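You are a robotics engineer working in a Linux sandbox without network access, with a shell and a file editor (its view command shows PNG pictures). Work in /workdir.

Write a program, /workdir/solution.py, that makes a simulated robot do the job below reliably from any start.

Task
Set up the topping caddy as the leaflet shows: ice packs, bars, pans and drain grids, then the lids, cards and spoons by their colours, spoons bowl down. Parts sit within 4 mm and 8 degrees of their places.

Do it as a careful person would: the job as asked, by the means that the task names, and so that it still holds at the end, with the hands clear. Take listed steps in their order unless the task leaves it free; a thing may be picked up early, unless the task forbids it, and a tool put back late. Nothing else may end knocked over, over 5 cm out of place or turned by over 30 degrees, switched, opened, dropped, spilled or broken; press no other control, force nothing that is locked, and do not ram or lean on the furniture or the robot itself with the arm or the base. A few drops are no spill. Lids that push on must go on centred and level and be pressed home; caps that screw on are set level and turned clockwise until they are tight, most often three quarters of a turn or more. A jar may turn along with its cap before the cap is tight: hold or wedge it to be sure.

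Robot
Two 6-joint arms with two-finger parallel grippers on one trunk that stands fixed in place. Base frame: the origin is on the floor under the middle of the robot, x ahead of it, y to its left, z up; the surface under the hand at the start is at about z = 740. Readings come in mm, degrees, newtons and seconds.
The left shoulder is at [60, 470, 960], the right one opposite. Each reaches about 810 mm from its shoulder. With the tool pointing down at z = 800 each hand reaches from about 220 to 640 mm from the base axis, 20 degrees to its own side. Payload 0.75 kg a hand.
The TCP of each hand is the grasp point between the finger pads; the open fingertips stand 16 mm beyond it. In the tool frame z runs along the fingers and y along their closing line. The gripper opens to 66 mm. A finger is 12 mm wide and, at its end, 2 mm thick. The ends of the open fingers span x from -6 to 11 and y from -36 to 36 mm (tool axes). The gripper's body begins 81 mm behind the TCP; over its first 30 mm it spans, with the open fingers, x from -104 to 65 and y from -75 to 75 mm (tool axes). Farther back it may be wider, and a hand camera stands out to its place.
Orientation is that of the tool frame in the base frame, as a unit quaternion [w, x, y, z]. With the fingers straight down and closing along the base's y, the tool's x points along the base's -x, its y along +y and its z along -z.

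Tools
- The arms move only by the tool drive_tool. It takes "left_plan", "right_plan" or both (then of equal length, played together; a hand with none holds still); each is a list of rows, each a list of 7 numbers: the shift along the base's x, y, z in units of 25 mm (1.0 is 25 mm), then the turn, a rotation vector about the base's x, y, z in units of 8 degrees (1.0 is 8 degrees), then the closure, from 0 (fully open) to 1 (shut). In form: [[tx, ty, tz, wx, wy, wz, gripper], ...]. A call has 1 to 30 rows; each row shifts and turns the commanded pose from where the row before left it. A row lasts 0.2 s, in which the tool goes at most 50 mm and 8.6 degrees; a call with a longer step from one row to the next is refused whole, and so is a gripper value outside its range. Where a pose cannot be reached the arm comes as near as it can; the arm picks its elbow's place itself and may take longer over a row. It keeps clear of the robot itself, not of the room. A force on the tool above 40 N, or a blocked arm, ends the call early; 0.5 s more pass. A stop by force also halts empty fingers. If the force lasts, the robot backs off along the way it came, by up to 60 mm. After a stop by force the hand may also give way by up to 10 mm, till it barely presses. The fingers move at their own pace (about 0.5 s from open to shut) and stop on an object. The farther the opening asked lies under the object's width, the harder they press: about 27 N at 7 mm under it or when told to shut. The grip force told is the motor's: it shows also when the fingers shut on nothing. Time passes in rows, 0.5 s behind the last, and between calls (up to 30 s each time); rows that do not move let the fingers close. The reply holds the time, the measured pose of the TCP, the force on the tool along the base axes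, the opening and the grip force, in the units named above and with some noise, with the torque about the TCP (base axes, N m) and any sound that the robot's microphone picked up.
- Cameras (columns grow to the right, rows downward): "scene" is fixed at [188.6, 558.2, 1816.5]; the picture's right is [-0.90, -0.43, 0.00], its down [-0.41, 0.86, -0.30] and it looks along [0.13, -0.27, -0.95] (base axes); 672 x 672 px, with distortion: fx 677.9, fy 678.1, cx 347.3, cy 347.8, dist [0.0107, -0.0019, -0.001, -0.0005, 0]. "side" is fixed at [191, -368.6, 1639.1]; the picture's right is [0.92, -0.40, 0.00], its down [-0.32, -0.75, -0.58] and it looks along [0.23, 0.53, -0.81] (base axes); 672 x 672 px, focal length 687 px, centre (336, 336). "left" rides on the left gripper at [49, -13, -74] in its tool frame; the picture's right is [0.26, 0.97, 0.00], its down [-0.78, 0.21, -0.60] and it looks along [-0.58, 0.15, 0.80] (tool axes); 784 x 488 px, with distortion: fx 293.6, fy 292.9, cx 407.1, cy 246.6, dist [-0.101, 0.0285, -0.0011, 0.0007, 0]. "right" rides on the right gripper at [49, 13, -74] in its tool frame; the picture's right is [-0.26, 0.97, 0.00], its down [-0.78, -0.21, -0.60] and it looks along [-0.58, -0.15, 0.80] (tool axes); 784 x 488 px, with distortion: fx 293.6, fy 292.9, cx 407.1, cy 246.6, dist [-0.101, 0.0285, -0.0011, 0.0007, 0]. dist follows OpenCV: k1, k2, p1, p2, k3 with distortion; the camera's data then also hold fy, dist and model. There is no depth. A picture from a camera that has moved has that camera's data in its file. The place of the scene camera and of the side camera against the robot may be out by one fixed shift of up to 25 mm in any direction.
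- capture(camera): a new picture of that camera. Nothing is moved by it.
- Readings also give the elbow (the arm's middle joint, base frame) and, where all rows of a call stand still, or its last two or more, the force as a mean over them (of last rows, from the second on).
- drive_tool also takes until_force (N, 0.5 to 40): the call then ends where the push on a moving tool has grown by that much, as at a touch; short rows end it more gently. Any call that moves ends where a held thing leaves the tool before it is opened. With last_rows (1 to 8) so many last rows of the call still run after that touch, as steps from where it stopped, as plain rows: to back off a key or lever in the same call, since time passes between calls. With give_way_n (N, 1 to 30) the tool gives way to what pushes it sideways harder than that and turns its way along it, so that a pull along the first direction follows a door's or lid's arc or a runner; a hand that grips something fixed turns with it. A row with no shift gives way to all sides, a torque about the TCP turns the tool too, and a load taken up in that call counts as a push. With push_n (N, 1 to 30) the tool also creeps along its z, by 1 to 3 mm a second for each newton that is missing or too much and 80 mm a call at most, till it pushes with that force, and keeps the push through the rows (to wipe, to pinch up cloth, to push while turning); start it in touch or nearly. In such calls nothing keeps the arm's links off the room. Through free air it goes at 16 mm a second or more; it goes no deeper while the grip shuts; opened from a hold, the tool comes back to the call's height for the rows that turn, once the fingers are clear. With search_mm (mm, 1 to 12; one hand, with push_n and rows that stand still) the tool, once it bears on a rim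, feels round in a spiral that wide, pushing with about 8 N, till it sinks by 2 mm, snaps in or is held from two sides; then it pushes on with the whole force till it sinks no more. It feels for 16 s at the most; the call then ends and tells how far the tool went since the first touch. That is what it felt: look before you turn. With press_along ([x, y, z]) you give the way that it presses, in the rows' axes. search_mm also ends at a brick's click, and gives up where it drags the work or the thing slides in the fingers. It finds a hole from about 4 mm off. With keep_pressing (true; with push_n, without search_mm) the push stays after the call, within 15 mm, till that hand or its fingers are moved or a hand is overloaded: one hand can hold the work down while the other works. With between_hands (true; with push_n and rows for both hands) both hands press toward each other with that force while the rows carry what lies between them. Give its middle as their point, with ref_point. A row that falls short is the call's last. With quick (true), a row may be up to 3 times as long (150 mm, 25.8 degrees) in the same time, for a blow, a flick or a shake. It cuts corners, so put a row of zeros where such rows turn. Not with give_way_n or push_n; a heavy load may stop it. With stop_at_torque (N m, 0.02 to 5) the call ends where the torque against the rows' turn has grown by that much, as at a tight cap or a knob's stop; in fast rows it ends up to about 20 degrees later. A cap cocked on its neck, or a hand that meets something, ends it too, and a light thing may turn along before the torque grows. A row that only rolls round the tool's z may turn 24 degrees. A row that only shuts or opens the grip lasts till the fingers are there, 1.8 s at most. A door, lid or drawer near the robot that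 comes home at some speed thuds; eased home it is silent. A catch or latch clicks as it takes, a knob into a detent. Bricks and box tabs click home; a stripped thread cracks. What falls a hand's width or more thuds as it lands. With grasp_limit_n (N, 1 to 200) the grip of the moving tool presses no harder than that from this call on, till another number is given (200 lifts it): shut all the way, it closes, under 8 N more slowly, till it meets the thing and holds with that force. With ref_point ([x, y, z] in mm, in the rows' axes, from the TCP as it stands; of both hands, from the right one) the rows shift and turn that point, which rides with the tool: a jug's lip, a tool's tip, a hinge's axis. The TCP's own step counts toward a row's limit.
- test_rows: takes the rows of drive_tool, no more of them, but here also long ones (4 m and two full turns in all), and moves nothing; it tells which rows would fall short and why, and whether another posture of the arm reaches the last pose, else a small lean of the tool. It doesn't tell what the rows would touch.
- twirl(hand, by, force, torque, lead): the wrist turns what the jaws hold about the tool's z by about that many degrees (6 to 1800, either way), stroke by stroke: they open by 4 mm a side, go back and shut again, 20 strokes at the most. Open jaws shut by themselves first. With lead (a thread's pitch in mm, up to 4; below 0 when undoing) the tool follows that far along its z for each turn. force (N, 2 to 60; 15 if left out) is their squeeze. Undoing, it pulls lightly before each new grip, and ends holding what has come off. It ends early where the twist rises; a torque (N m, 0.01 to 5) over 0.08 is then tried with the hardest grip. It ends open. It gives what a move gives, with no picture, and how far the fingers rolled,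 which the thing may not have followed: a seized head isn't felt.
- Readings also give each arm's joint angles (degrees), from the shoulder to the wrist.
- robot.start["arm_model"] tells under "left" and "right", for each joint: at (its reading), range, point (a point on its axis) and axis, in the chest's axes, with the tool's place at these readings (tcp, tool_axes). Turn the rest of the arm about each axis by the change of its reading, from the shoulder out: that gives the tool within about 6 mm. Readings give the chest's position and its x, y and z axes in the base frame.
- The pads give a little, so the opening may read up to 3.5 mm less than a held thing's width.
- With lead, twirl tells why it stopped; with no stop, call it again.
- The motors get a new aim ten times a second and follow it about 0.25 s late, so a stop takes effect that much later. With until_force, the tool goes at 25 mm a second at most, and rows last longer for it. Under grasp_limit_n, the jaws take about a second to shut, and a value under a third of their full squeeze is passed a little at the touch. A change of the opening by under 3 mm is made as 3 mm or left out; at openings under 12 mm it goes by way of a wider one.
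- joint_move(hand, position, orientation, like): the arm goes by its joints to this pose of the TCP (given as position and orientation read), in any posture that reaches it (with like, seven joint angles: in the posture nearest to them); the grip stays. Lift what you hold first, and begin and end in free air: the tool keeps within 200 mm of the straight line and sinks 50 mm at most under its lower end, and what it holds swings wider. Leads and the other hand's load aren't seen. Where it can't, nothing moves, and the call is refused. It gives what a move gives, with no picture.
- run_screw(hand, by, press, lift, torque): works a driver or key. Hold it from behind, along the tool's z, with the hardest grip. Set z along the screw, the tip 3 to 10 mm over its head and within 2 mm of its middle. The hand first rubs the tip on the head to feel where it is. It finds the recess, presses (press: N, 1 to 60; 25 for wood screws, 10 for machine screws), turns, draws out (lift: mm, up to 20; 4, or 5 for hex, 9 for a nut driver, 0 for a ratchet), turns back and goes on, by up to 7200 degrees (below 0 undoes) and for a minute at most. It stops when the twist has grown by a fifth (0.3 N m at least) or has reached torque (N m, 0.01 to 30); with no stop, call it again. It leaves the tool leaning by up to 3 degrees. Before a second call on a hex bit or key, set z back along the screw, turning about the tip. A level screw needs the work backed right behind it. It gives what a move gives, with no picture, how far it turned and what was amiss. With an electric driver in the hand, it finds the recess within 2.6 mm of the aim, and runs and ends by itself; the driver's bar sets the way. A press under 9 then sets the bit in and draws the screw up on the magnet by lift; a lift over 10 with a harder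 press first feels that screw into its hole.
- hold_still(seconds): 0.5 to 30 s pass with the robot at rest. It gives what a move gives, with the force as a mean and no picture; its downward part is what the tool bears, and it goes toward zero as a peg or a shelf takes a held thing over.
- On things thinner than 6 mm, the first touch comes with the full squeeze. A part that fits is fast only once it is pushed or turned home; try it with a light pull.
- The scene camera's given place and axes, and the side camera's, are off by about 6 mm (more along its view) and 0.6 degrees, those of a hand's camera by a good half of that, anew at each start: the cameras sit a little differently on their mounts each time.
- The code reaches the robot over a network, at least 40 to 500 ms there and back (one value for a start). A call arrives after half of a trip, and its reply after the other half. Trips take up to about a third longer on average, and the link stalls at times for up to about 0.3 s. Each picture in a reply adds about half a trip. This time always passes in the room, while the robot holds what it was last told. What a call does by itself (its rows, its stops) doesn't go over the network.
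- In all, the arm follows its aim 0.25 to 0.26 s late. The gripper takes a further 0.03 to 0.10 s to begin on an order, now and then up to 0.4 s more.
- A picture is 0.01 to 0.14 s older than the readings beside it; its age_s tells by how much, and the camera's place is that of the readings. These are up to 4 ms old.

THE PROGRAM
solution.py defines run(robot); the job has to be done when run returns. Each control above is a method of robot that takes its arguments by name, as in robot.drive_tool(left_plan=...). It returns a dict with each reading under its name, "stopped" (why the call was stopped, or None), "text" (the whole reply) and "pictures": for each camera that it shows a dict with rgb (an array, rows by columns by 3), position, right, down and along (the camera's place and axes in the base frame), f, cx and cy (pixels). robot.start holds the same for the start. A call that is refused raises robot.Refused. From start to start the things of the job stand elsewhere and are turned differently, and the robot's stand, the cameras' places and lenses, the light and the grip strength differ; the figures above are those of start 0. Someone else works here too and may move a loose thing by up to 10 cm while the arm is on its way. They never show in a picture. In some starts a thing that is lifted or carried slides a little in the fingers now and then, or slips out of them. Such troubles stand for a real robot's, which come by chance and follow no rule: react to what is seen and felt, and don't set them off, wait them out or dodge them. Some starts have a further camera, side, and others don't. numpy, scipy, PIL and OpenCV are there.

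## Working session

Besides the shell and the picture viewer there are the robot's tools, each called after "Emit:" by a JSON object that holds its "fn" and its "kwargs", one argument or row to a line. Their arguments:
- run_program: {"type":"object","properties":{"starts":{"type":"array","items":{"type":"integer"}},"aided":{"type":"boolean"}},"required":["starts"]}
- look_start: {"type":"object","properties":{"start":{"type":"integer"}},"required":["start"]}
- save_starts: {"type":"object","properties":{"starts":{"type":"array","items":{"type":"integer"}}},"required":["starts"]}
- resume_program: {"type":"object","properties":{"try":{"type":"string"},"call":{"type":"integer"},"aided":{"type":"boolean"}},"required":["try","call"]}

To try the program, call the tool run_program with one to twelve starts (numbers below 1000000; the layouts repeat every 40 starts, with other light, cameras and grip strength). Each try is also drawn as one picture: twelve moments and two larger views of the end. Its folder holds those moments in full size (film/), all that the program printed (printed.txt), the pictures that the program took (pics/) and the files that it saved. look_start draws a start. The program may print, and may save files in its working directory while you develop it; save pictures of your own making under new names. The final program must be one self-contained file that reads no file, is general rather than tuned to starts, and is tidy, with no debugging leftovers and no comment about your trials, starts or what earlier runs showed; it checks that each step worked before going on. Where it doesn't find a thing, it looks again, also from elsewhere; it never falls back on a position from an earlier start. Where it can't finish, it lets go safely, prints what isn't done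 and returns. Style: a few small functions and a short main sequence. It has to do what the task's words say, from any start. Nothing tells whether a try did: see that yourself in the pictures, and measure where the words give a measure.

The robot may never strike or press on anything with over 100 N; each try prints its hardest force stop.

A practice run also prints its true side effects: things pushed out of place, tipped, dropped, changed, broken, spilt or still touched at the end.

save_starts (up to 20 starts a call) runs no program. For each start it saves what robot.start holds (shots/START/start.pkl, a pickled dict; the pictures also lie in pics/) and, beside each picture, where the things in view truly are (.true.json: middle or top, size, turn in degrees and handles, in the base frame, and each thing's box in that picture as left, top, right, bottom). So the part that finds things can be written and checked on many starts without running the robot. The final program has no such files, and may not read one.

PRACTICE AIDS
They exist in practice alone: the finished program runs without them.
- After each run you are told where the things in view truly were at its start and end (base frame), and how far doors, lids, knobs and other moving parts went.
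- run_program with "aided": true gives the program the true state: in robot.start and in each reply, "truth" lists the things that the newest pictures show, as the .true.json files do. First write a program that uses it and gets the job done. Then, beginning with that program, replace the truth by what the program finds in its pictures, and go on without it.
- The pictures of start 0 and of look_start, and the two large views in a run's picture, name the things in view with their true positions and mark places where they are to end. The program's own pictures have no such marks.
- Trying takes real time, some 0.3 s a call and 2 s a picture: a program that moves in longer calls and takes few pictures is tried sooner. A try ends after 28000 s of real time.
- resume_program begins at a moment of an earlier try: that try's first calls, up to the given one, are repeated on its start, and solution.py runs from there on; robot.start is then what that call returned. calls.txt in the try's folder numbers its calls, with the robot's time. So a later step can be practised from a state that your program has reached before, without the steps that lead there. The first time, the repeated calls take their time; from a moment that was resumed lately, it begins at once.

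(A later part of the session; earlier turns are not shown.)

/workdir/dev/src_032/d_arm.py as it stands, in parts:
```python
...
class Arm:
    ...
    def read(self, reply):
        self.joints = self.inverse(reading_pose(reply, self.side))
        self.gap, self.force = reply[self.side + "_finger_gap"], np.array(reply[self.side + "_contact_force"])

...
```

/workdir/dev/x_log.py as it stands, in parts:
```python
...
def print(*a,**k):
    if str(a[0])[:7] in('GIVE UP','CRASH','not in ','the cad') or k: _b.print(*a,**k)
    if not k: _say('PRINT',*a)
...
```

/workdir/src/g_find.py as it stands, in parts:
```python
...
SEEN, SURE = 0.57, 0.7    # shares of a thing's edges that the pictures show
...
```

Emit:
{"fn": "run_program", "kwargs": {
  "starts": [1080,1081,1083,1085,1086,1090,1091,1112,1118,1113],
  "aided": true
}}

```text
start 1080: the program ran to its end; ended at 1262 s after 642 calls; force stops 0; side effects: none; picture: runs/034_start1080/film.png
truly, at the start (base frame, mm): topping caddy middle [416.0, 248.0, 775.0], turned -22.0 degrees; ice pack middle [512.0, 42.0, 754.0], turned -93.0 degrees; pan bar middle [362.0, -138.0, 756.0], turned -90.0 degrees; ice pack middle [512.0, -36.0, 754.0], turned -87.0 degrees; pan bar middle [362.0, -174.0, 756.0], turned -90.0 degrees; topping pan middle [352.0, 660.0, 769.0], turned -90.0 degrees; drain grid middle [357.0, 44.0, 758.0], turned -90.0 degrees; yellow pan lid middle [493.0, 566.0, 758.0], turned -90.0 degrees; cheese card middle [584.0, 479.0, 764.0], turned -90.0 degrees; yellow topping spoon middle [530.0, -134.0, 753.0], turned 90.0 degrees; topping pan middle [352.0, 566.0, 769.0], turned -90.0 degrees; drain grid middle [357.0, -22.0, 758.0], turned -90.0 degrees; green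 pan lid middle [494.0, 472.0, 758.0], turned -90.0 degrees; chives card middle [583.0, 655.0, 764.0], turned -90.0 degrees; green topping spoon middle [530.0, -172.0, 753.0], turned 90.0 degrees; topping pan middle [353.0, 472.0, 769.0], turned -90.0 degrees
truly, at the end (base frame, mm): topping caddy middle [416.0, 248.0, 775.0], turned -22.0 degrees; ice pack middle [374.0, 273.0, 762.0], turned 158.0 degrees; pan bar middle [362.0, -138.0, 756.0], turned -90.0 degrees; ice pack middle [467.0, 235.0, 762.0], turned 159.0 degrees; pan bar middle [362.0, -174.0, 756.0], turned -90.0 degrees; topping pan middle [352.0, 660.0, 769.0], turned -90.0 degrees; drain grid middle [357.0, 44.0, 758.0], turned -90.0 degrees; yellow pan lid middle [493.0, 566.0, 758.0], turned -90.0 degrees; cheese card middle [584.0, 479.0, 764.0], turned -90.0 degrees; yellow topping spoon middle [371.0, 359.0, 813.0], turned -22.0 degrees; topping pan middle [352.0, 566.0, 769.0], turned -90.0 degrees; drain grid middle [357.0, -22.0, 758.0], turned -90.0 degrees; green pan lid middle [494.0, 472.0, 758.0], turned -90.0 degrees; chives card middle [583.0, 655.0, 764.0], turned -90.0 degrees; green topping spoon middle [449.0, 324.0, 814.0], turned -22.0 degrees; topping pan middle [353.0, 472.0, 769.0], turned -90.0 degrees
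not in place: bar, bar, pan, pan, pan, drain grid, drain grid, drain grid, yellow lid, green lid, red lid, yellow card, green card, red card, yellow spoon, green spoon, red spoon
calls 642 real 714 s, in robot 558 s, cpu 81 s rss 214

start 1081: the program ran to its end; ended at 1430 s after 651 calls; force stops 0; side effects: none; picture: runs/034_start1081/film.png
truly, at the start (base frame, mm): topping caddy middle [461.0, 166.0, 775.0], turned 180.0 degrees; ice pack middle [520.0, -74.0, 754.0], turned -93.0 degrees; pan bar middle [369.0, -254.0, 756.0], turned -90.0 degrees; ice pack middle [520.0, -152.0, 754.0], turned -87.0 degrees; pan bar middle [369.0, -290.0, 756.0], turned -90.0 degrees; topping pan middle [358.0, 559.0, 769.0], turned -90.0 degrees; drain grid middle [365.0, -72.0, 758.0], turned -90.0 degrees; yellow pan lid middle [499.0, 465.0, 758.0], turned -90.0 degrees; cheese card middle [589.0, 377.0, 764.0], turned -90.0 degrees; yellow topping spoon middle [537.0, -250.0, 753.0], turned 90.0 degrees; topping pan middle [358.0, 465.0, 769.0], turned -90.0 degrees; drain grid middle [365.0, -138.0, 758.0], turned -90.0 degrees; green pan lid middle [499.0, 371.0, 758.0], turned -90.0 degrees; chives card middle [589.0, 553.0, 764.0], turned -90.0 degrees; green topping spoon middle [537.0, -288.0, 753.0], turned 90.0 degrees; topping pan middle [358.0, 371.0, 769.0], turned -90.0 degrees
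truly, at the end (base frame, mm): topping caddy middle [461.0, 166.0, 775.0], turned 180.0 degrees; ice pack middle [513.0, 156.0, 762.0], turned 180.0 degrees; pan bar middle [369.0, -254.0, 756.0], turned -90.0 degrees; ice pack middle [411.0, 158.0, 762.0], turned 180.0 degrees; pan bar middle [369.0, -290.0, 756.0], turned -90.0 degrees; topping pan middle [358.0, 559.0, 769.0], turned -90.0 degrees; drain grid middle [365.0, -72.0, 758.0], turned -90.0 degrees; yellow pan lid middle [499.0, 465.0, 758.0], turned -90.0 degrees; cheese card middle [589.0, 377.0, 764.0], turned -90.0 degrees; yellow topping spoon middle [544.0, 80.0, 813.0], turned 180.0 degrees; topping pan middle [358.0, 465.0, 769.0], turned -90.0 degrees; drain grid middle [365.0, -138.0, 758.0], turned -90.0 degrees; green pan lid middle [499.0, 371.0, 758.0], turned -90.0 degrees; chives card middle [589.0, 553.0, 764.0], turned -90.0 degrees; green topping spoon middle [461.0, 82.0, 814.0], turned -180.0 degrees; topping pan middle [358.0, 371.0, 769.0], turned -90.0 degrees
not in place: bar, bar, pan, pan, pan, drain grid, drain grid, drain grid, yellow lid, green lid, red lid, yellow card, green card, red card, yellow spoon, green spoon, red spoon
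calls 651 real 764 s, in robot 591 s, cpu 82 s rss 219

start 1083: the program ran to its end; ended at 1233 s after 630 calls; force stops 0; side effects: none; picture: runs/034_start1083/film.png
truly, at the start (base frame, mm): topping caddy middle [474.0, 202.0, 775.0], turned 11.0 degrees; ice pack middle [580.0, -12.0, 754.0], turned -95.0 degrees; pan bar middle [423.0, -185.0, 756.0], turned -92.0 degrees; ice pack middle [577.0, -90.0, 754.0], turned -89.0 degrees; pan bar middle [390.0, -255.0, 755.0], turned -125.0 degrees; topping pan middle [408.0, 609.0, 769.0], turned -90.0 degrees; drain grid middle [425.0, -3.0, 758.0], turned -92.0 degrees; yellow pan lid middle [549.0, 515.0, 758.0], turned -90.0 degrees; cheese card middle [639.0, 427.0, 764.0], turned -90.0 degrees; yellow topping spoon middle [590.0, -188.0, 753.0], turned 88.0 degrees; topping pan middle [408.0, 515.0, 769.0], turned -90.0 degrees; drain grid middle [422.0, -69.0, 758.0], turned -92.0 degrees; green pan lid middle [549.0, 421.0, 758.0], turned -90.0 degrees; chives card middle [639.0, 603.0, 764.0], turned -90.0 degrees; green topping spoon middle [588.0, -226.0, 753.0], turned 88.0 degrees; topping pan middle [408.0, 421.0, 769.0], turned -90.0 degrees
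truly, at the end (base frame, mm): topping caddy middle [474.0, 203.0, 775.0], turned 11.0 degrees; ice pack middle [424.0, 199.0, 762.0], turned -169.0 degrees; pan bar middle [423.0, -185.0, 756.0], turned -92.0 degrees; ice pack middle [522.0, 218.0, 762.0], turned -169.0 degrees; pan bar middle [390.0, -255.0, 755.0], turned -125.0 degrees; topping pan middle [408.0, 609.0, 769.0], turned -90.0 degrees; drain grid middle [425.0, -3.0, 758.0], turned -92.0 degrees; yellow pan lid middle [549.0, 515.0, 758.0], turned -90.0 degrees; cheese card middle [639.0, 427.0, 764.0], turned -90.0 degrees; yellow topping spoon middle [384.0, 271.0, 814.0], turned 11.0 degrees; topping pan middle [408.0, 515.0, 769.0], turned -90.0 degrees; drain grid middle [422.0, -69.0, 758.0], turned -92.0 degrees; green pan lid middle [549.0, 421.0, 758.0], turned -90.0 degrees; chives card middle [639.0, 603.0, 764.0], turned -90.0 degrees; green topping spoon middle [459.0, 285.0, 814.0], turned 11.0 degrees; topping pan middle [408.0, 421.0, 769.0], turned -90.0 degrees
not in place: bar, bar, pan, pan, pan, drain grid, drain grid, drain grid, yellow lid, green lid, red lid, yellow card, green card, red card, yellow spoon, green spoon, red spoon
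calls 630 real 675 s, in robot 518 s, cpu 81 s rss 221

start 1085: the program ran to its end; ended at 1284 s after 644 calls; force stops 0; side effects: none; picture: runs/034_start1085/film.png
truly, at the start (base frame, mm): topping caddy middle [507.0, 225.0, 775.0], turned -85.0 degrees; ice pack middle [570.0, -3.0, 754.0], turned -96.0 degrees; pan bar middle [411.0, -175.0, 756.0], turned -93.0 degrees; ice pack middle [566.0, -81.0, 754.0], turned -90.0 degrees; pan bar middle [409.0, -211.0, 756.0], turned -93.0 degrees; topping pan middle [408.0, 609.0, 769.0], turned -90.0 degrees; drain grid middle [416.0, 7.0, 758.0], turned -93.0 degrees; yellow pan lid middle [549.0, 515.0, 758.0], turned -90.0 degrees; cheese card middle [639.0, 427.0, 764.0], turned -90.0 degrees; yellow topping spoon middle [578.0, -180.0, 753.0], turned 87.0 degrees; topping pan middle [408.0, 515.0, 769.0], turned -90.0 degrees; drain grid middle [412.0, -59.0, 758.0], turned -93.0 degrees; green pan lid middle [549.0, 421.0, 758.0], turned -90.0 degrees; chives card middle [639.0, 603.0, 764.0], turned -90.0 degrees; green topping spoon middle [576.0, -218.0, 753.0], turned 87.0 degrees; topping pan middle [408.0, 421.0, 769.0], turned -90.0 degrees
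truly, at the end (base frame, mm): topping caddy middle [508.0, 225.0, 775.0], turned -85.0 degrees; ice pack middle [511.0, 274.0, 762.0], turned 95.0 degrees; pan bar middle [411.0, -175.0, 756.0], turned -93.0 degrees; ice pack middle [520.0, 176.0, 762.0], turned 96.0 degrees; pan bar middle [409.0, -211.0, 756.0], turned -93.0 degrees; topping pan middle [408.0, 609.0, 769.0], turned -90.0 degrees; drain grid middle [416.0, 7.0, 758.0], turned -93.0 degrees; yellow pan lid middle [549.0, 515.0, 758.0], turned -90.0 degrees; cheese card middle [639.0, 427.0, 764.0], turned -90.0 degrees; yellow topping spoon middle [585.0, 301.0, 814.0], turned -89.0 degrees; topping pan middle [408.0, 515.0, 769.0], turned -90.0 degrees; drain grid middle [412.0, -59.0, 758.0], turned -93.0 degrees; green pan lid middle [549.0, 421.0, 758.0], turned -90.0 degrees; chives card middle [639.0, 603.0, 764.0], turned -90.0 degrees; green topping spoon middle [586.0, 230.0, 815.0], turned -84.0 degrees; topping pan middle [408.0, 421.0, 769.0], turned -90.0 degrees
not in place: bar, bar, pan, pan, pan, drain grid, drain grid, drain grid, yellow lid, green lid, red lid, yellow card, green card, red card, yellow spoon, green spoon, red spoon
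calls 644 real 721 s, in robot 555 s, cpu 84 s rss 222

start 1086: the program ran to its end; ended at 1264 s after 648 calls; force stops 0; side effects: none; picture: runs/034_start1086/film.png
truly, at the start (base frame, mm): topping caddy middle [468.0, 129.0, 775.0], turned 83.0 degrees; ice pack middle [580.0, -107.0, 754.0], turned -93.0 degrees; pan bar middle [429.0, -286.0, 756.0], turned -90.0 degrees; ice pack middle [580.0, -185.0, 754.0], turned -87.0 degrees; pan bar middle [429.0, -322.0, 756.0], turned -90.0 degrees; topping pan middle [408.0, 509.0, 769.0], turned -90.0 degrees; drain grid middle [425.0, -104.0, 758.0], turned -90.0 degrees; yellow pan lid middle [549.0, 415.0, 758.0], turned -90.0 degrees; cheese card middle [639.0, 327.0, 764.0], turned -90.0 degrees; yellow topping spoon middle [597.0, -283.0, 753.0], turned 90.0 degrees; topping pan middle [408.0, 415.0, 769.0], turned -90.0 degrees; drain grid middle [425.0, -170.0, 758.0], turned -90.0 degrees; green pan lid middle [549.0, 321.0, 758.0], turned -90.0 degrees; chives card middle [639.0, 503.0, 764.0], turned -90.0 degrees; green topping spoon middle [596.0, -321.0, 753.0], turned 90.0 degrees; topping pan middle [408.0, 321.0, 769.0], turned -90.0 degrees
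truly, at the end (base frame, mm): topping caddy middle [468.0, 129.0, 775.0], turned 83.0 degrees; ice pack middle [455.0, 81.0, 762.0], turned -97.0 degrees; pan bar middle [429.0, -286.0, 756.0], turned -90.0 degrees; ice pack middle [468.0, 178.0, 762.0], turned -98.0 degrees; pan bar middle [429.0, -322.0, 756.0], turned -90.0 degrees; topping pan middle [408.0, 509.0, 769.0], turned -90.0 degrees; drain grid middle [425.0, -104.0, 758.0], turned -90.0 degrees; yellow pan lid middle [549.0, 415.0, 758.0], turned -90.0 degrees; cheese card middle [639.0, 327.0, 764.0], turned -90.0 degrees; yellow topping spoon middle [375.0, 63.0, 814.0], turned 83.0 degrees; topping pan middle [408.0, 415.0, 769.0], turned -90.0 degrees; drain grid middle [425.0, -170.0, 758.0], turned -90.0 degrees; green pan lid middle [549.0, 321.0, 758.0], turned -90.0 degrees; chives card middle [639.0, 503.0, 764.0], turned -90.0 degrees; green topping spoon middle [386.0, 140.0, 814.0], turned 83.0 degrees; topping pan middle [408.0, 321.0, 769.0], turned -90.0 degrees
not in place: bar, bar, pan, pan, pan, drain grid, drain grid, drain grid, yellow lid, green lid, red lid, yellow card, green card, red card, yellow spoon, green spoon, red spoon
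calls 648 real 704 s, in robot 543 s, cpu 81 s rss 215

start 1090: the program ran to its end; ended at 1333 s after 576 calls; force stops 0; side effects: none; picture: runs/034_start1090/film.png
truly, at the start (base frame, mm): topping caddy middle [478.0, 118.0, 775.0], turned -93.0 degrees; ice pack middle [563.0, -79.0, 754.0], turned -92.0 degrees; pan bar middle [387.0, -334.0, 746.0], turned 84.0 degrees; ice pack middle [564.0, -157.0, 754.0], turned -86.0 degrees; pan bar middle [416.0, -297.0, 756.0], turned -89.0 degrees; topping pan middle [408.0, 509.0, 769.0], turned -90.0 degrees; drain grid middle [408.0, -79.0, 758.0], turned -89.0 degrees; yellow pan lid middle [549.0, 415.0, 758.0], turned -90.0 degrees; cheese card middle [639.0, 327.0, 764.0], turned -90.0 degrees; yellow topping spoon middle [583.0, -255.0, 753.0], turned 91.0 degrees; topping pan middle [408.0, 415.0, 769.0], turned -90.0 degrees; drain grid middle [409.0, -145.0, 758.0], turned -89.0 degrees; green pan lid middle [549.0, 321.0, 758.0], turned -90.0 degrees; chives card middle [639.0, 503.0, 764.0], turned -90.0 degrees; green topping spoon middle [584.0, -293.0, 753.0], turned 91.0 degrees; topping pan middle [408.0, 321.0, 769.0], turned -90.0 degrees
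truly, at the end (base frame, mm): topping caddy middle [478.0, 118.0, 775.0], turned -93.0 degrees; ice pack middle [488.0, 168.0, 762.0], turned -93.0 degrees; pan bar middle [387.0, -334.0, 746.0], turned 84.0 degrees; ice pack middle [484.0, 66.0, 762.0], turned 87.0 degrees; pan bar middle [416.0, -297.0, 756.0], turned -89.0 degrees; topping pan middle [408.0, 509.0, 769.0], turned -90.0 degrees; drain grid middle [408.0, -79.0, 758.0], turned -89.0 degrees; yellow pan lid middle [549.0, 415.0, 758.0], turned -90.0 degrees; cheese card middle [639.0, 327.0, 764.0], turned -90.0 degrees; yellow topping spoon middle [560.0, 187.0, 815.0], turned -94.0 degrees; topping pan middle [408.0, 415.0, 769.0], turned -90.0 degrees; drain grid middle [409.0, -145.0, 758.0], turned -89.0 degrees; green pan lid middle [549.0, 321.0, 758.0], turned -90.0 degrees; chives card middle [639.0, 503.0, 764.0], turned -90.0 degrees; green topping spoon middle [561.0, 113.0, 814.0], turned -93.0 degrees; topping pan middle [408.0, 321.0, 769.0], turned -90.0 degrees
not in place: bar, bar, pan, pan, pan, drain grid, drain grid, drain grid, yellow lid, green lid, red lid, yellow card, green card, red card, yellow spoon, green spoon, red spoon
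calls 576 real 722 s, in robot 559 s, cpu 83 s rss 217

start 1091: the program ran to its end; ended at 1398 s after 638 calls; force stops 0; side effects: none; picture: runs/034_start1091/film.png
truly, at the start (base frame, mm): topping caddy middle [465.0, 162.0, 775.0], turned -101.0 degrees; ice pack middle [527.0, -64.0, 754.0], turned -94.0 degrees; pan bar middle [373.0, -240.0, 756.0], turned -91.0 degrees; ice pack middle [525.0, -142.0, 754.0], turned -88.0 degrees; pan bar middle [372.0, -276.0, 756.0], turned -91.0 degrees; topping pan middle [358.0, 559.0, 769.0], turned -90.0 degrees; drain grid middle [372.0, -58.0, 758.0], turned -91.0 degrees; yellow pan lid middle [499.0, 465.0, 758.0], turned -90.0 degrees; cheese card middle [589.0, 377.0, 764.0], turned -90.0 degrees; yellow topping spoon middle [541.0, -240.0, 753.0], turned 89.0 degrees; topping pan middle [358.0, 465.0, 769.0], turned -90.0 degrees; drain grid middle [371.0, -124.0, 758.0], turned -91.0 degrees; green pan lid middle [499.0, 371.0, 758.0], turned -90.0 degrees; chives card middle [589.0, 553.0, 764.0], turned -90.0 degrees; green topping spoon middle [540.0, -278.0, 753.0], turned 89.0 degrees; topping pan middle [358.0, 371.0, 769.0], turned -90.0 degrees
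truly, at the end (base frame, mm): topping caddy middle [536.0, 172.0, 775.0], turned -100.0 degrees; ice pack middle [553.0, 222.0, 762.0], turned -100.0 degrees; pan bar middle [373.0, -240.0, 756.0], turned -91.0 degrees; ice pack middle [533.0, 121.0, 762.0], turned -101.0 degrees; pan bar middle [372.0, -276.0, 756.0], turned -91.0 degrees; topping pan middle [358.0, 559.0, 769.0], turned -90.0 degrees; drain grid middle [372.0, -58.0, 758.0], turned -91.0 degrees; yellow pan lid middle [499.0, 465.0, 758.0], turned -90.0 degrees; cheese card middle [589.0, 377.0, 764.0], turned -90.0 degrees; yellow topping spoon middle [634.0, 228.0, 813.0], turned -101.0 degrees; topping pan middle [358.0, 465.0, 769.0], turned -90.0 degrees; drain grid middle [371.0, -124.0, 758.0], turned -91.0 degrees; green pan lid middle [499.0, 371.0, 758.0], turned -90.0 degrees; chives card middle [589.0, 553.0, 764.0], turned -90.0 degrees; green topping spoon middle [617.0, 156.0, 814.0], turned -101.0 degrees; topping pan middle [358.0, 371.0, 769.0], turned -90.0 degrees
the caddy has been moved
not in place: bar, bar, pan, pan, pan, drain grid, drain grid, drain grid, yellow lid, green lid, red lid, yellow card, green card, red card, yellow spoon, green spoon, red spoon
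calls 638 real 748 s, in robot 581 s, cpu 84 s rss 223

start 1112: the program ran to its end; ended at 1440 s after 703 calls; force stops 0; side effects: none; picture: runs/034_start1112/film.png
truly, at the start (base frame, mm): topping caddy middle [473.0, 181.0, 775.0], turned -87.0 degrees; ice pack middle [570.0, -60.0, 754.0], turned -92.0 degrees; pan bar middle [368.0, -222.0, 756.0], turned -92.0 degrees; ice pack middle [521.0, -124.0, 754.0], turned -89.0 degrees; pan bar middle [367.0, -258.0, 756.0], turned -92.0 degrees; topping pan middle [358.0, 559.0, 769.0], turned -90.0 degrees; drain grid middle [439.0, -9.0, 760.0], turned 102.0 degrees; yellow pan lid middle [499.0, 465.0, 758.0], turned -90.0 degrees; cheese card middle [589.0, 377.0, 764.0], turned -90.0 degrees; yellow topping spoon middle [535.0, -223.0, 753.0], turned 88.0 degrees; topping pan middle [358.0, 465.0, 769.0], turned -90.0 degrees; drain grid middle [366.0, -105.0, 758.0], turned -92.0 degrees; green pan lid middle [499.0, 371.0, 758.0], turned -90.0 degrees; chives card middle [589.0, 553.0, 764.0], turned -90.0 degrees; green topping spoon middle [534.0, -261.0, 753.0], turned 88.0 degrees; topping pan middle [358.0, 371.0, 769.0], turned -90.0 degrees
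truly, at the end (base frame, mm): topping caddy middle [474.0, 182.0, 775.0], turned -87.0 degrees; ice pack middle [479.0, 231.0, 762.0], turned 93.0 degrees; pan bar middle [368.0, -222.0, 756.0], turned -92.0 degrees; ice pack middle [485.0, 132.0, 762.0], turned 93.0 degrees; pan bar middle [367.0, -258.0, 756.0], turned -92.0 degrees; topping pan middle [358.0, 559.0, 769.0], turned -90.0 degrees; drain grid middle [439.0, -9.0, 760.0], turned 102.0 degrees; yellow pan lid middle [499.0, 465.0, 758.0], turned -90.0 degrees; cheese card middle [589.0, 377.0, 764.0], turned -90.0 degrees; yellow topping spoon middle [554.0, 261.0, 814.0], turned -87.0 degrees; topping pan middle [358.0, 465.0, 769.0], turned -90.0 degrees; drain grid middle [366.0, -105.0, 758.0], turned -92.0 degrees; green pan lid middle [499.0, 371.0, 758.0], turned -90.0 degrees; chives card middle [589.0, 553.0, 764.0], turned -90.0 degrees; green topping spoon middle [558.0, 186.0, 814.0], turned -87.0 degrees; topping pan middle [358.0, 371.0, 769.0], turned -90.0 degrees
not in place: bar, bar, pan, pan, pan, drain grid, drain grid, drain grid, yellow lid, green lid, red lid, yellow card, green card, red card, yellow spoon, green spoon, red spoon
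calls 703 real 774 s, in robot 596 s, cpu 105 s rss 222

start 1118: the program ran to its end; ended at 1523 s after 674 calls; force stops 0; side effects: none; picture: runs/034_start1118/film.png
truly, at the start (base frame, mm): topping caddy middle [456.0, 154.0, 775.0], turned -161.0 degrees; ice pack middle [562.0, -58.0, 754.0], turned -94.0 degrees; pan bar middle [409.0, -236.0, 756.0], turned -91.0 degrees; ice pack middle [561.0, -136.0, 754.0], turned -88.0 degrees; pan bar middle [409.0, -272.0, 756.0], turned -91.0 degrees; topping pan middle [404.0, 556.0, 769.0], turned -89.0 degrees; drain grid middle [407.0, -54.0, 758.0], turned -91.0 degrees; yellow pan lid middle [547.0, 463.0, 758.0], turned -89.0 degrees; cheese card middle [638.0, 376.0, 764.0], turned -89.0 degrees; yellow topping spoon middle [577.0, -234.0, 753.0], turned 89.0 degrees; topping pan middle [406.0, 462.0, 769.0], turned -89.0 degrees; drain grid middle [406.0, -120.0, 758.0], turned -91.0 degrees; green pan lid middle [548.0, 369.0, 758.0], turned -89.0 degrees; chives card middle [635.0, 552.0, 764.0], turned -89.0 degrees; green topping spoon middle [576.0, -272.0, 753.0], turned 89.0 degrees; topping pan middle [407.0, 368.0, 769.0], turned -89.0 degrees
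truly, at the end (base frame, mm): topping caddy middle [456.0, 154.0, 775.0], turned -161.0 degrees; ice pack middle [505.0, 161.0, 762.0], turned -162.0 degrees; pan bar middle [409.0, -236.0, 756.0], turned -91.0 degrees; ice pack middle [410.0, 129.0, 762.0], turned -162.0 degrees; pan bar middle [409.0, -272.0, 756.0], turned -91.0 degrees; topping pan middle [404.0, 556.0, 769.0], turned -89.0 degrees; drain grid middle [407.0, -54.0, 758.0], turned -91.0 degrees; yellow pan lid middle [547.0, 463.0, 758.0], turned -89.0 degrees; cheese card middle [638.0, 376.0, 764.0], turned -89.0 degrees; yellow topping spoon middle [555.0, 99.0, 814.0], turned -161.0 degrees; topping pan middle [406.0, 462.0, 769.0], turned -89.0 degrees; drain grid middle [406.0, -120.0, 758.0], turned -91.0 degrees; green pan lid middle [548.0, 369.0, 758.0], turned -89.0 degrees; chives card middle [635.0, 552.0, 764.0], turned -89.0 degrees; green topping spoon middle [483.0, 75.0, 814.0], turned -161.0 degrees; topping pan middle [407.0, 368.0, 769.0], turned -89.0 degrees
not in place: bar, bar, pan, pan, pan, drain grid, drain grid, drain grid, yellow lid, green lid, red lid, yellow card, green card, red card, yellow spoon, green spoon, red spoon
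calls 674 real 789 s, in robot 615 s, cpu 84 s rss 214

start 1113: the program ran to its end; ended at 1432 s after 622 calls; force stops 0; side effects: none; picture: runs/034_start1113/film.png
truly, at the start (base frame, mm): topping caddy middle [485.0, 106.0, 775.0], turned -102.0 degrees; ice pack middle [567.0, -89.0, 754.0], turned -93.0 degrees; pan bar middle [418.0, -269.0, 756.0], turned -90.0 degrees; ice pack middle [567.0, -167.0, 754.0], turned -87.0 degrees; pan bar middle [418.0, -305.0, 756.0], turned -90.0 degrees; topping pan middle [408.0, 509.0, 769.0], turned -90.0 degrees; drain grid middle [412.0, -87.0, 758.0], turned -90.0 degrees; yellow pan lid middle [549.0, 415.0, 758.0], turned -90.0 degrees; cheese card middle [639.0, 327.0, 764.0], turned -90.0 degrees; yellow topping spoon middle [585.0, -265.0, 753.0], turned 90.0 degrees; topping pan middle [408.0, 415.0, 769.0], turned -90.0 degrees; drain grid middle [412.0, -153.0, 758.0], turned -90.0 degrees; green pan lid middle [549.0, 321.0, 758.0], turned -90.0 degrees; chives card middle [639.0, 503.0, 764.0], turned -90.0 degrees; green topping spoon middle [585.0, -303.0, 753.0], turned 90.0 degrees; topping pan middle [408.0, 321.0, 769.0], turned -90.0 degrees
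truly, at the end (base frame, mm): topping caddy middle [485.0, 106.0, 775.0], turned -102.0 degrees; ice pack middle [502.0, 152.0, 762.0], turned 78.0 degrees; pan bar middle [418.0, -269.0, 756.0], turned -90.0 degrees; ice pack middle [483.0, 55.0, 762.0], turned 78.0 degrees; pan bar middle [418.0, -305.0, 756.0], turned -90.0 degrees; topping pan middle [408.0, 509.0, 769.0], turned -90.0 degrees; drain grid middle [412.0, -87.0, 758.0], turned -90.0 degrees; yellow pan lid middle [549.0, 415.0, 758.0], turned -90.0 degrees; cheese card middle [639.0, 327.0, 764.0], turned -90.0 degrees; yellow topping spoon middle [581.0, 162.0, 814.0], turned -102.0 degrees; topping pan middle [408.0, 415.0, 769.0], turned -90.0 degrees; drain grid middle [412.0, -153.0, 758.0], turned -90.0 degrees; green pan lid middle [549.0, 321.0, 758.0], turned -90.0 degrees; chives card middle [639.0, 503.0, 764.0], turned -90.0 degrees; green topping spoon middle [567.0, 88.0, 814.0], turned -102.0 degrees; topping pan middle [408.0, 321.0, 769.0], turned -90.0 degrees
not in place: bar, bar, pan, pan, pan, drain grid, drain grid, drain grid, yellow lid, green lid, red lid, yellow card, green card, red card, yellow spoon, green spoon, red spoon
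calls 622 real 735 s, in robot 576 s, cpu 81 s rss 220
```

```bash
cd /workdir; ls runs | tail -12; cat dev/sl.py; cat dev/x_sp2a.py; cat dev/x_sp2b.py
```

```text
033_start1076
033_start1079
034_start1080
034_start1081
034_start1083
034_start1085
034_start1086
034_start1090
034_start1091
034_start1112
034_start1113
034_start1118
"""sl.py RUN..: the end of each spoon's lowering"""
import sys,glob,re,numpy as np
def R(y): y=np.radians(y); return np.array([[np.cos(y),-np.sin(y)],[np.sin(y),np.cos(y)]])
def nums(s): return [float(x) for x in re.findall(r'-?\d+\.?\d*',s)]
for run in sys.argv[1:]:
  for d in sorted(glob.glob(f'/workdir/runs/{run}*')):
    L=open(d+'/log.txt').read().splitlines(); yaw=None; go=[]; pend=None
    for l in L:
        if re.match(r' +caddy \[',l): yaw=nums(l)[5]
        if ' go_on ' in l: go.append(l)
        if ' fit#' in l and 'spoon' in l: f=l
        if "'PLAN'" in l: plan=l
        if ' straighten' in l or re.search(r' seat $',l): how=l.split()[3][:3]
        if "'LOWER'" in l and 'spoon' in l:
            g=go[-1]; m=nums(g.split('miss')[1].split(']')[0]); F=nums(g.split('F [')[1]); rot=nums(g.split(']')[1]); t=l.split("'true'")[1].replace('np.float64','')
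            hold=nums(plan.split("'hold'")[1])
            pend='%s %s %s %s %s miss(%.1f,%.1f,%.1f) F(%.0f,%.0f,%.0f) held %s'%(d[-4:],l.split("'")[3][0],how,g.split()[3],'face' if abs(abs(hold[2])-5)<1.5 and abs(hold[0])>.9 else 'edge',*(R(yaw).T@m[:2]),m[2],*(R(yaw).T@F[:2]),F[2],'' if 'red' in l else nums(t)[:2]+nums(t)[4:])
        if pend and ' SEEN ' in l:
            e=nums(l.split('[')[1].split(']')[0]); t=nums(l.split('true')[1]); print(pend,'-> seen x%.1f y%.1f th%.1f'%(e[0],1-e[2],-e[3]),'' if 'red' in l else t[:2]+t[4:]); pend=None
VARS={'A':(3.6,-1.5,4,0,0),'B':(5.5,-3,4,0,0),'C':(5.5,-2.5,4,0.6,1),'D':(5.5,-2.7,2,0,0)}; _V=['A']
_goals=Slot.goals
def goals(self,table):
    if self.shape is not SPOON: return _goals(self,table)
    foot,lean,press,_,_=VARS[_V[0]]
    way=table.caddy.place[:3,:3]@unit(np.array([0,-foot,self.depth]))
    return [Goal(self.place(table)@invert(self.seat)@spoon_seat(foot,lean),self.depth,way,press=press)]
Slot.goals=goals
def lower(table, arm, goal, wiggle=0.0):
    foot, home = carry(arm.load.place, arm.load.shape.bounds.mean(0)), tool_over(arm, goal, 0)
    comp,land=VARS[_V[0]][3:] if arm.load.shape is SPOON else (0,0)
    heights = [goal.depth + 2, goal.depth - 3.5, *np.arange(goal.depth - 9, 4, -12), *([0]*land), -goal.press]
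    spots = [goal.way * height + goal.lead * np.interp(goal.depth - height, *CORNER_PATH) for height in heights]
    spots[-1] = spots[-1] + comp*goal.press*unit((arm.shoulder-home[:3,3])*(1,1,0))
    arm.settle(pose(spots[0]) @ home, foot, -goal.way)
    for (before, spot), height in zip(itertools.pairwise(spots), heights[1:]):
        slack = 4.5 - min(height, 0)
        short = arm.push_on(pose(before) @ home, spot - before, foot, slack, wiggle * (before is spots[0]))
        if short > slack + (height <= 0) * goal.depth / 8:
            return False
    if arm.load.colour:
        sight_load(table, arm, arm.look(), others=table.placed())
    return height_over(arm, goal) < max(goal.depth / 3, 3.5)
def set_up(table, arms, slots):
    import time
    for arm in arms:
        park(table, arm); find_mount(arm)
    survey(table, arms); t0=time.time()
    sp=[s for s in slots if s.shape is SPOON and s.colour!='red']
    for slot in [s for s in slots if s.shape is ICE]:
        slot.thing = choose_thing(table, slot, slots); fill(table, arms, slot)
    k=int(table.caddy.place[0,3]*10)%4
    for n in range(NCYC):
        slot=sp[n%2]; _V[0]='ABCD'[(n//2+k+2*(n%2))%4]; _S['slot']=slot
        if slot.thing is None: slot.thing=choose_thing(table, slot, slots)
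        _say('VARIANT',_V[0])
        try:
            slot.checked=True
            if slot.thing.place is not None and is_sheathed(table,slot):
                offer = cheapest(ways_to_seat(table, slot, ways_to_take(table, arms, slot.thing)))
                if np.isinf(offer.cost): continue
                clear_way(table, arms, offer.arm); take(table, slot.thing, offer)
                if not offer.arm.load: take(table, slot.thing, offer)
                if not offer.arm.load: continue
                offer.arm.creep(raised(offer.arm.tool(), 75), 14)
            for _ in range(6):
                if not slot.checked: break
                try: advance(table, arms, slot)
                except Trouble as t: print(t)
            if not slot.checked: check(table, arms, slot)
        except Trouble as t: print(t)
        if time.time()-t0>globals().get('SPAN',700): break
NCYC=16
```

```bash
cd /workdir; cat > dev/sv.py <<'E'
import sys,glob,re,numpy as np,collections
def nums(s): return [float(x) for x in re.findall(r'-?\d+\.?\d*',s)]
res=collections.defaultdict(list)
for d in sorted(glob.glob(f'/workdir/runs/{sys.argv[1]}*')):
    L=open(d+'/log.txt').read().splitlines(); v=None; first=False; low=None
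    for l in L:
        if "'VARIANT'" in l: v=l.split("'")[3]; first=True; low=None
        if "'LOWER'" in l and 'spoon' in l: low=l
        if first and low and ' SEEN ' in l:
            e=nums(l.split('[')[1].split(']')[0]); t=nums(l.split('true')[1]); first=False
            res[v].append((int(d[-4:]),'yellow' in low,e[0],e[2],e[3],e[5],*t[:2],*t[4:]))
for v in sorted(res):
    print(v,len(res[v]))
    n=min(len(r) for r in res[v])
    a=np.array([r[:n] for r in res[v]],float)
    for r in a: print('   ',r.round(1).tolist())
E
python dev/sv.py 034 | head -170; grep -m3 -E " SEEN " runs/034_start1080/log.txt | cut -c1-250;  grep -E " SEEN " runs/034_start1080/log.txt | tail -2| cut -c1-250
```

```text
 178  210 c82  SEEN blue ice pack [ 0.7  0.5  0.2  0.7 -0.5 -0.1] true (array([1.7, 0.4, 0. ]), 'yaw', 0.0, 'tilt', 0)
 254  331 c137  SEEN blue ice pack [ 1.4  1.6  0.6 -0.6  1.5  0.5] true (array([2.2, 0.1, 0. ]), 'yaw', 1.0, 'tilt', 0)
 302  425 c182  SEEN yellow spoon [ 0.7 -0.2  0.3 -0.2 -0.3 -0.2] true (array([ 0.5,  0.6, -0.5]), 'yaw', 0.0, 'tilt', 1)
 683 1195 c606  SEEN yellow spoon [-8.5 -0.9 -3.1 -3.2  2.3 11.6] true (array([-6.9,  3. , -1.5]), 'yaw', 0.0, 'tilt', 13)
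 713 1258 c641  SEEN green spoon [ 0.8 -0.1 -0.2  0.3  2.3 -0.8] true (array([ 2.1,  0.7, -0.5]), 'yaw', 0.0, 'tilt', 0)
```

```bash
cd /workdir; grep -E "VARIANT" runs/034_start1080/log.txt | head -3 | cut -c1-200;  grep -E "LOWER" runs/034_start1080/log.txt | tail -2 | cut -c1-300; ls runs/034_start1080; grep -c VARIANT runs/034*/log.txt; head -5 runs/034_start1080/printed.txt | cut -c1-200
```

```text
 254  331 c137  VARIANT D
 302  425 c182  VARIANT B
 349  521 c228  VARIANT A
 678 1184 c600     -> ('LOWER', 'yellow spoon', np.True_, np.float64(1.1), 'true', (array([ 1.8,  0.1, -0.5]), 'yaw', 0.0, 'tilt', 1))
 708 1247 c635     -> ('LOWER', 'green spoon', np.True_, np.float64(0.6), 'true', (array([ 1.6, -0.6, -0.5]), 'yaw', 0.0, 'tilt', 1))
calls.txt
film
film.png
fits.pkl
log.txt
moves.pkl
pics
printed.txt
solution.py
runs/034_start1080/log.txt:16
runs/034_start1081/log.txt:16
runs/034_start1083/log.txt:16
runs/034_start1085/log.txt:16
runs/034_start1086/log.txt:16
runs/034_start1090/log.txt:16
runs/034_start1091/log.txt:16
runs/034_start1112/log.txt:16
runs/034_start1113/log.txt:16
runs/034_start1118/log.txt:16
not in place: bar, bar, pan, pan, pan, drain grid, drain grid, drain grid, yellow lid, green lid, red lid, yellow card, green card, red card, yellow spoon, green spoon, red spoon
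calls 642 real 714 s, in robot 558 s, cpu 81 s rss 214
```

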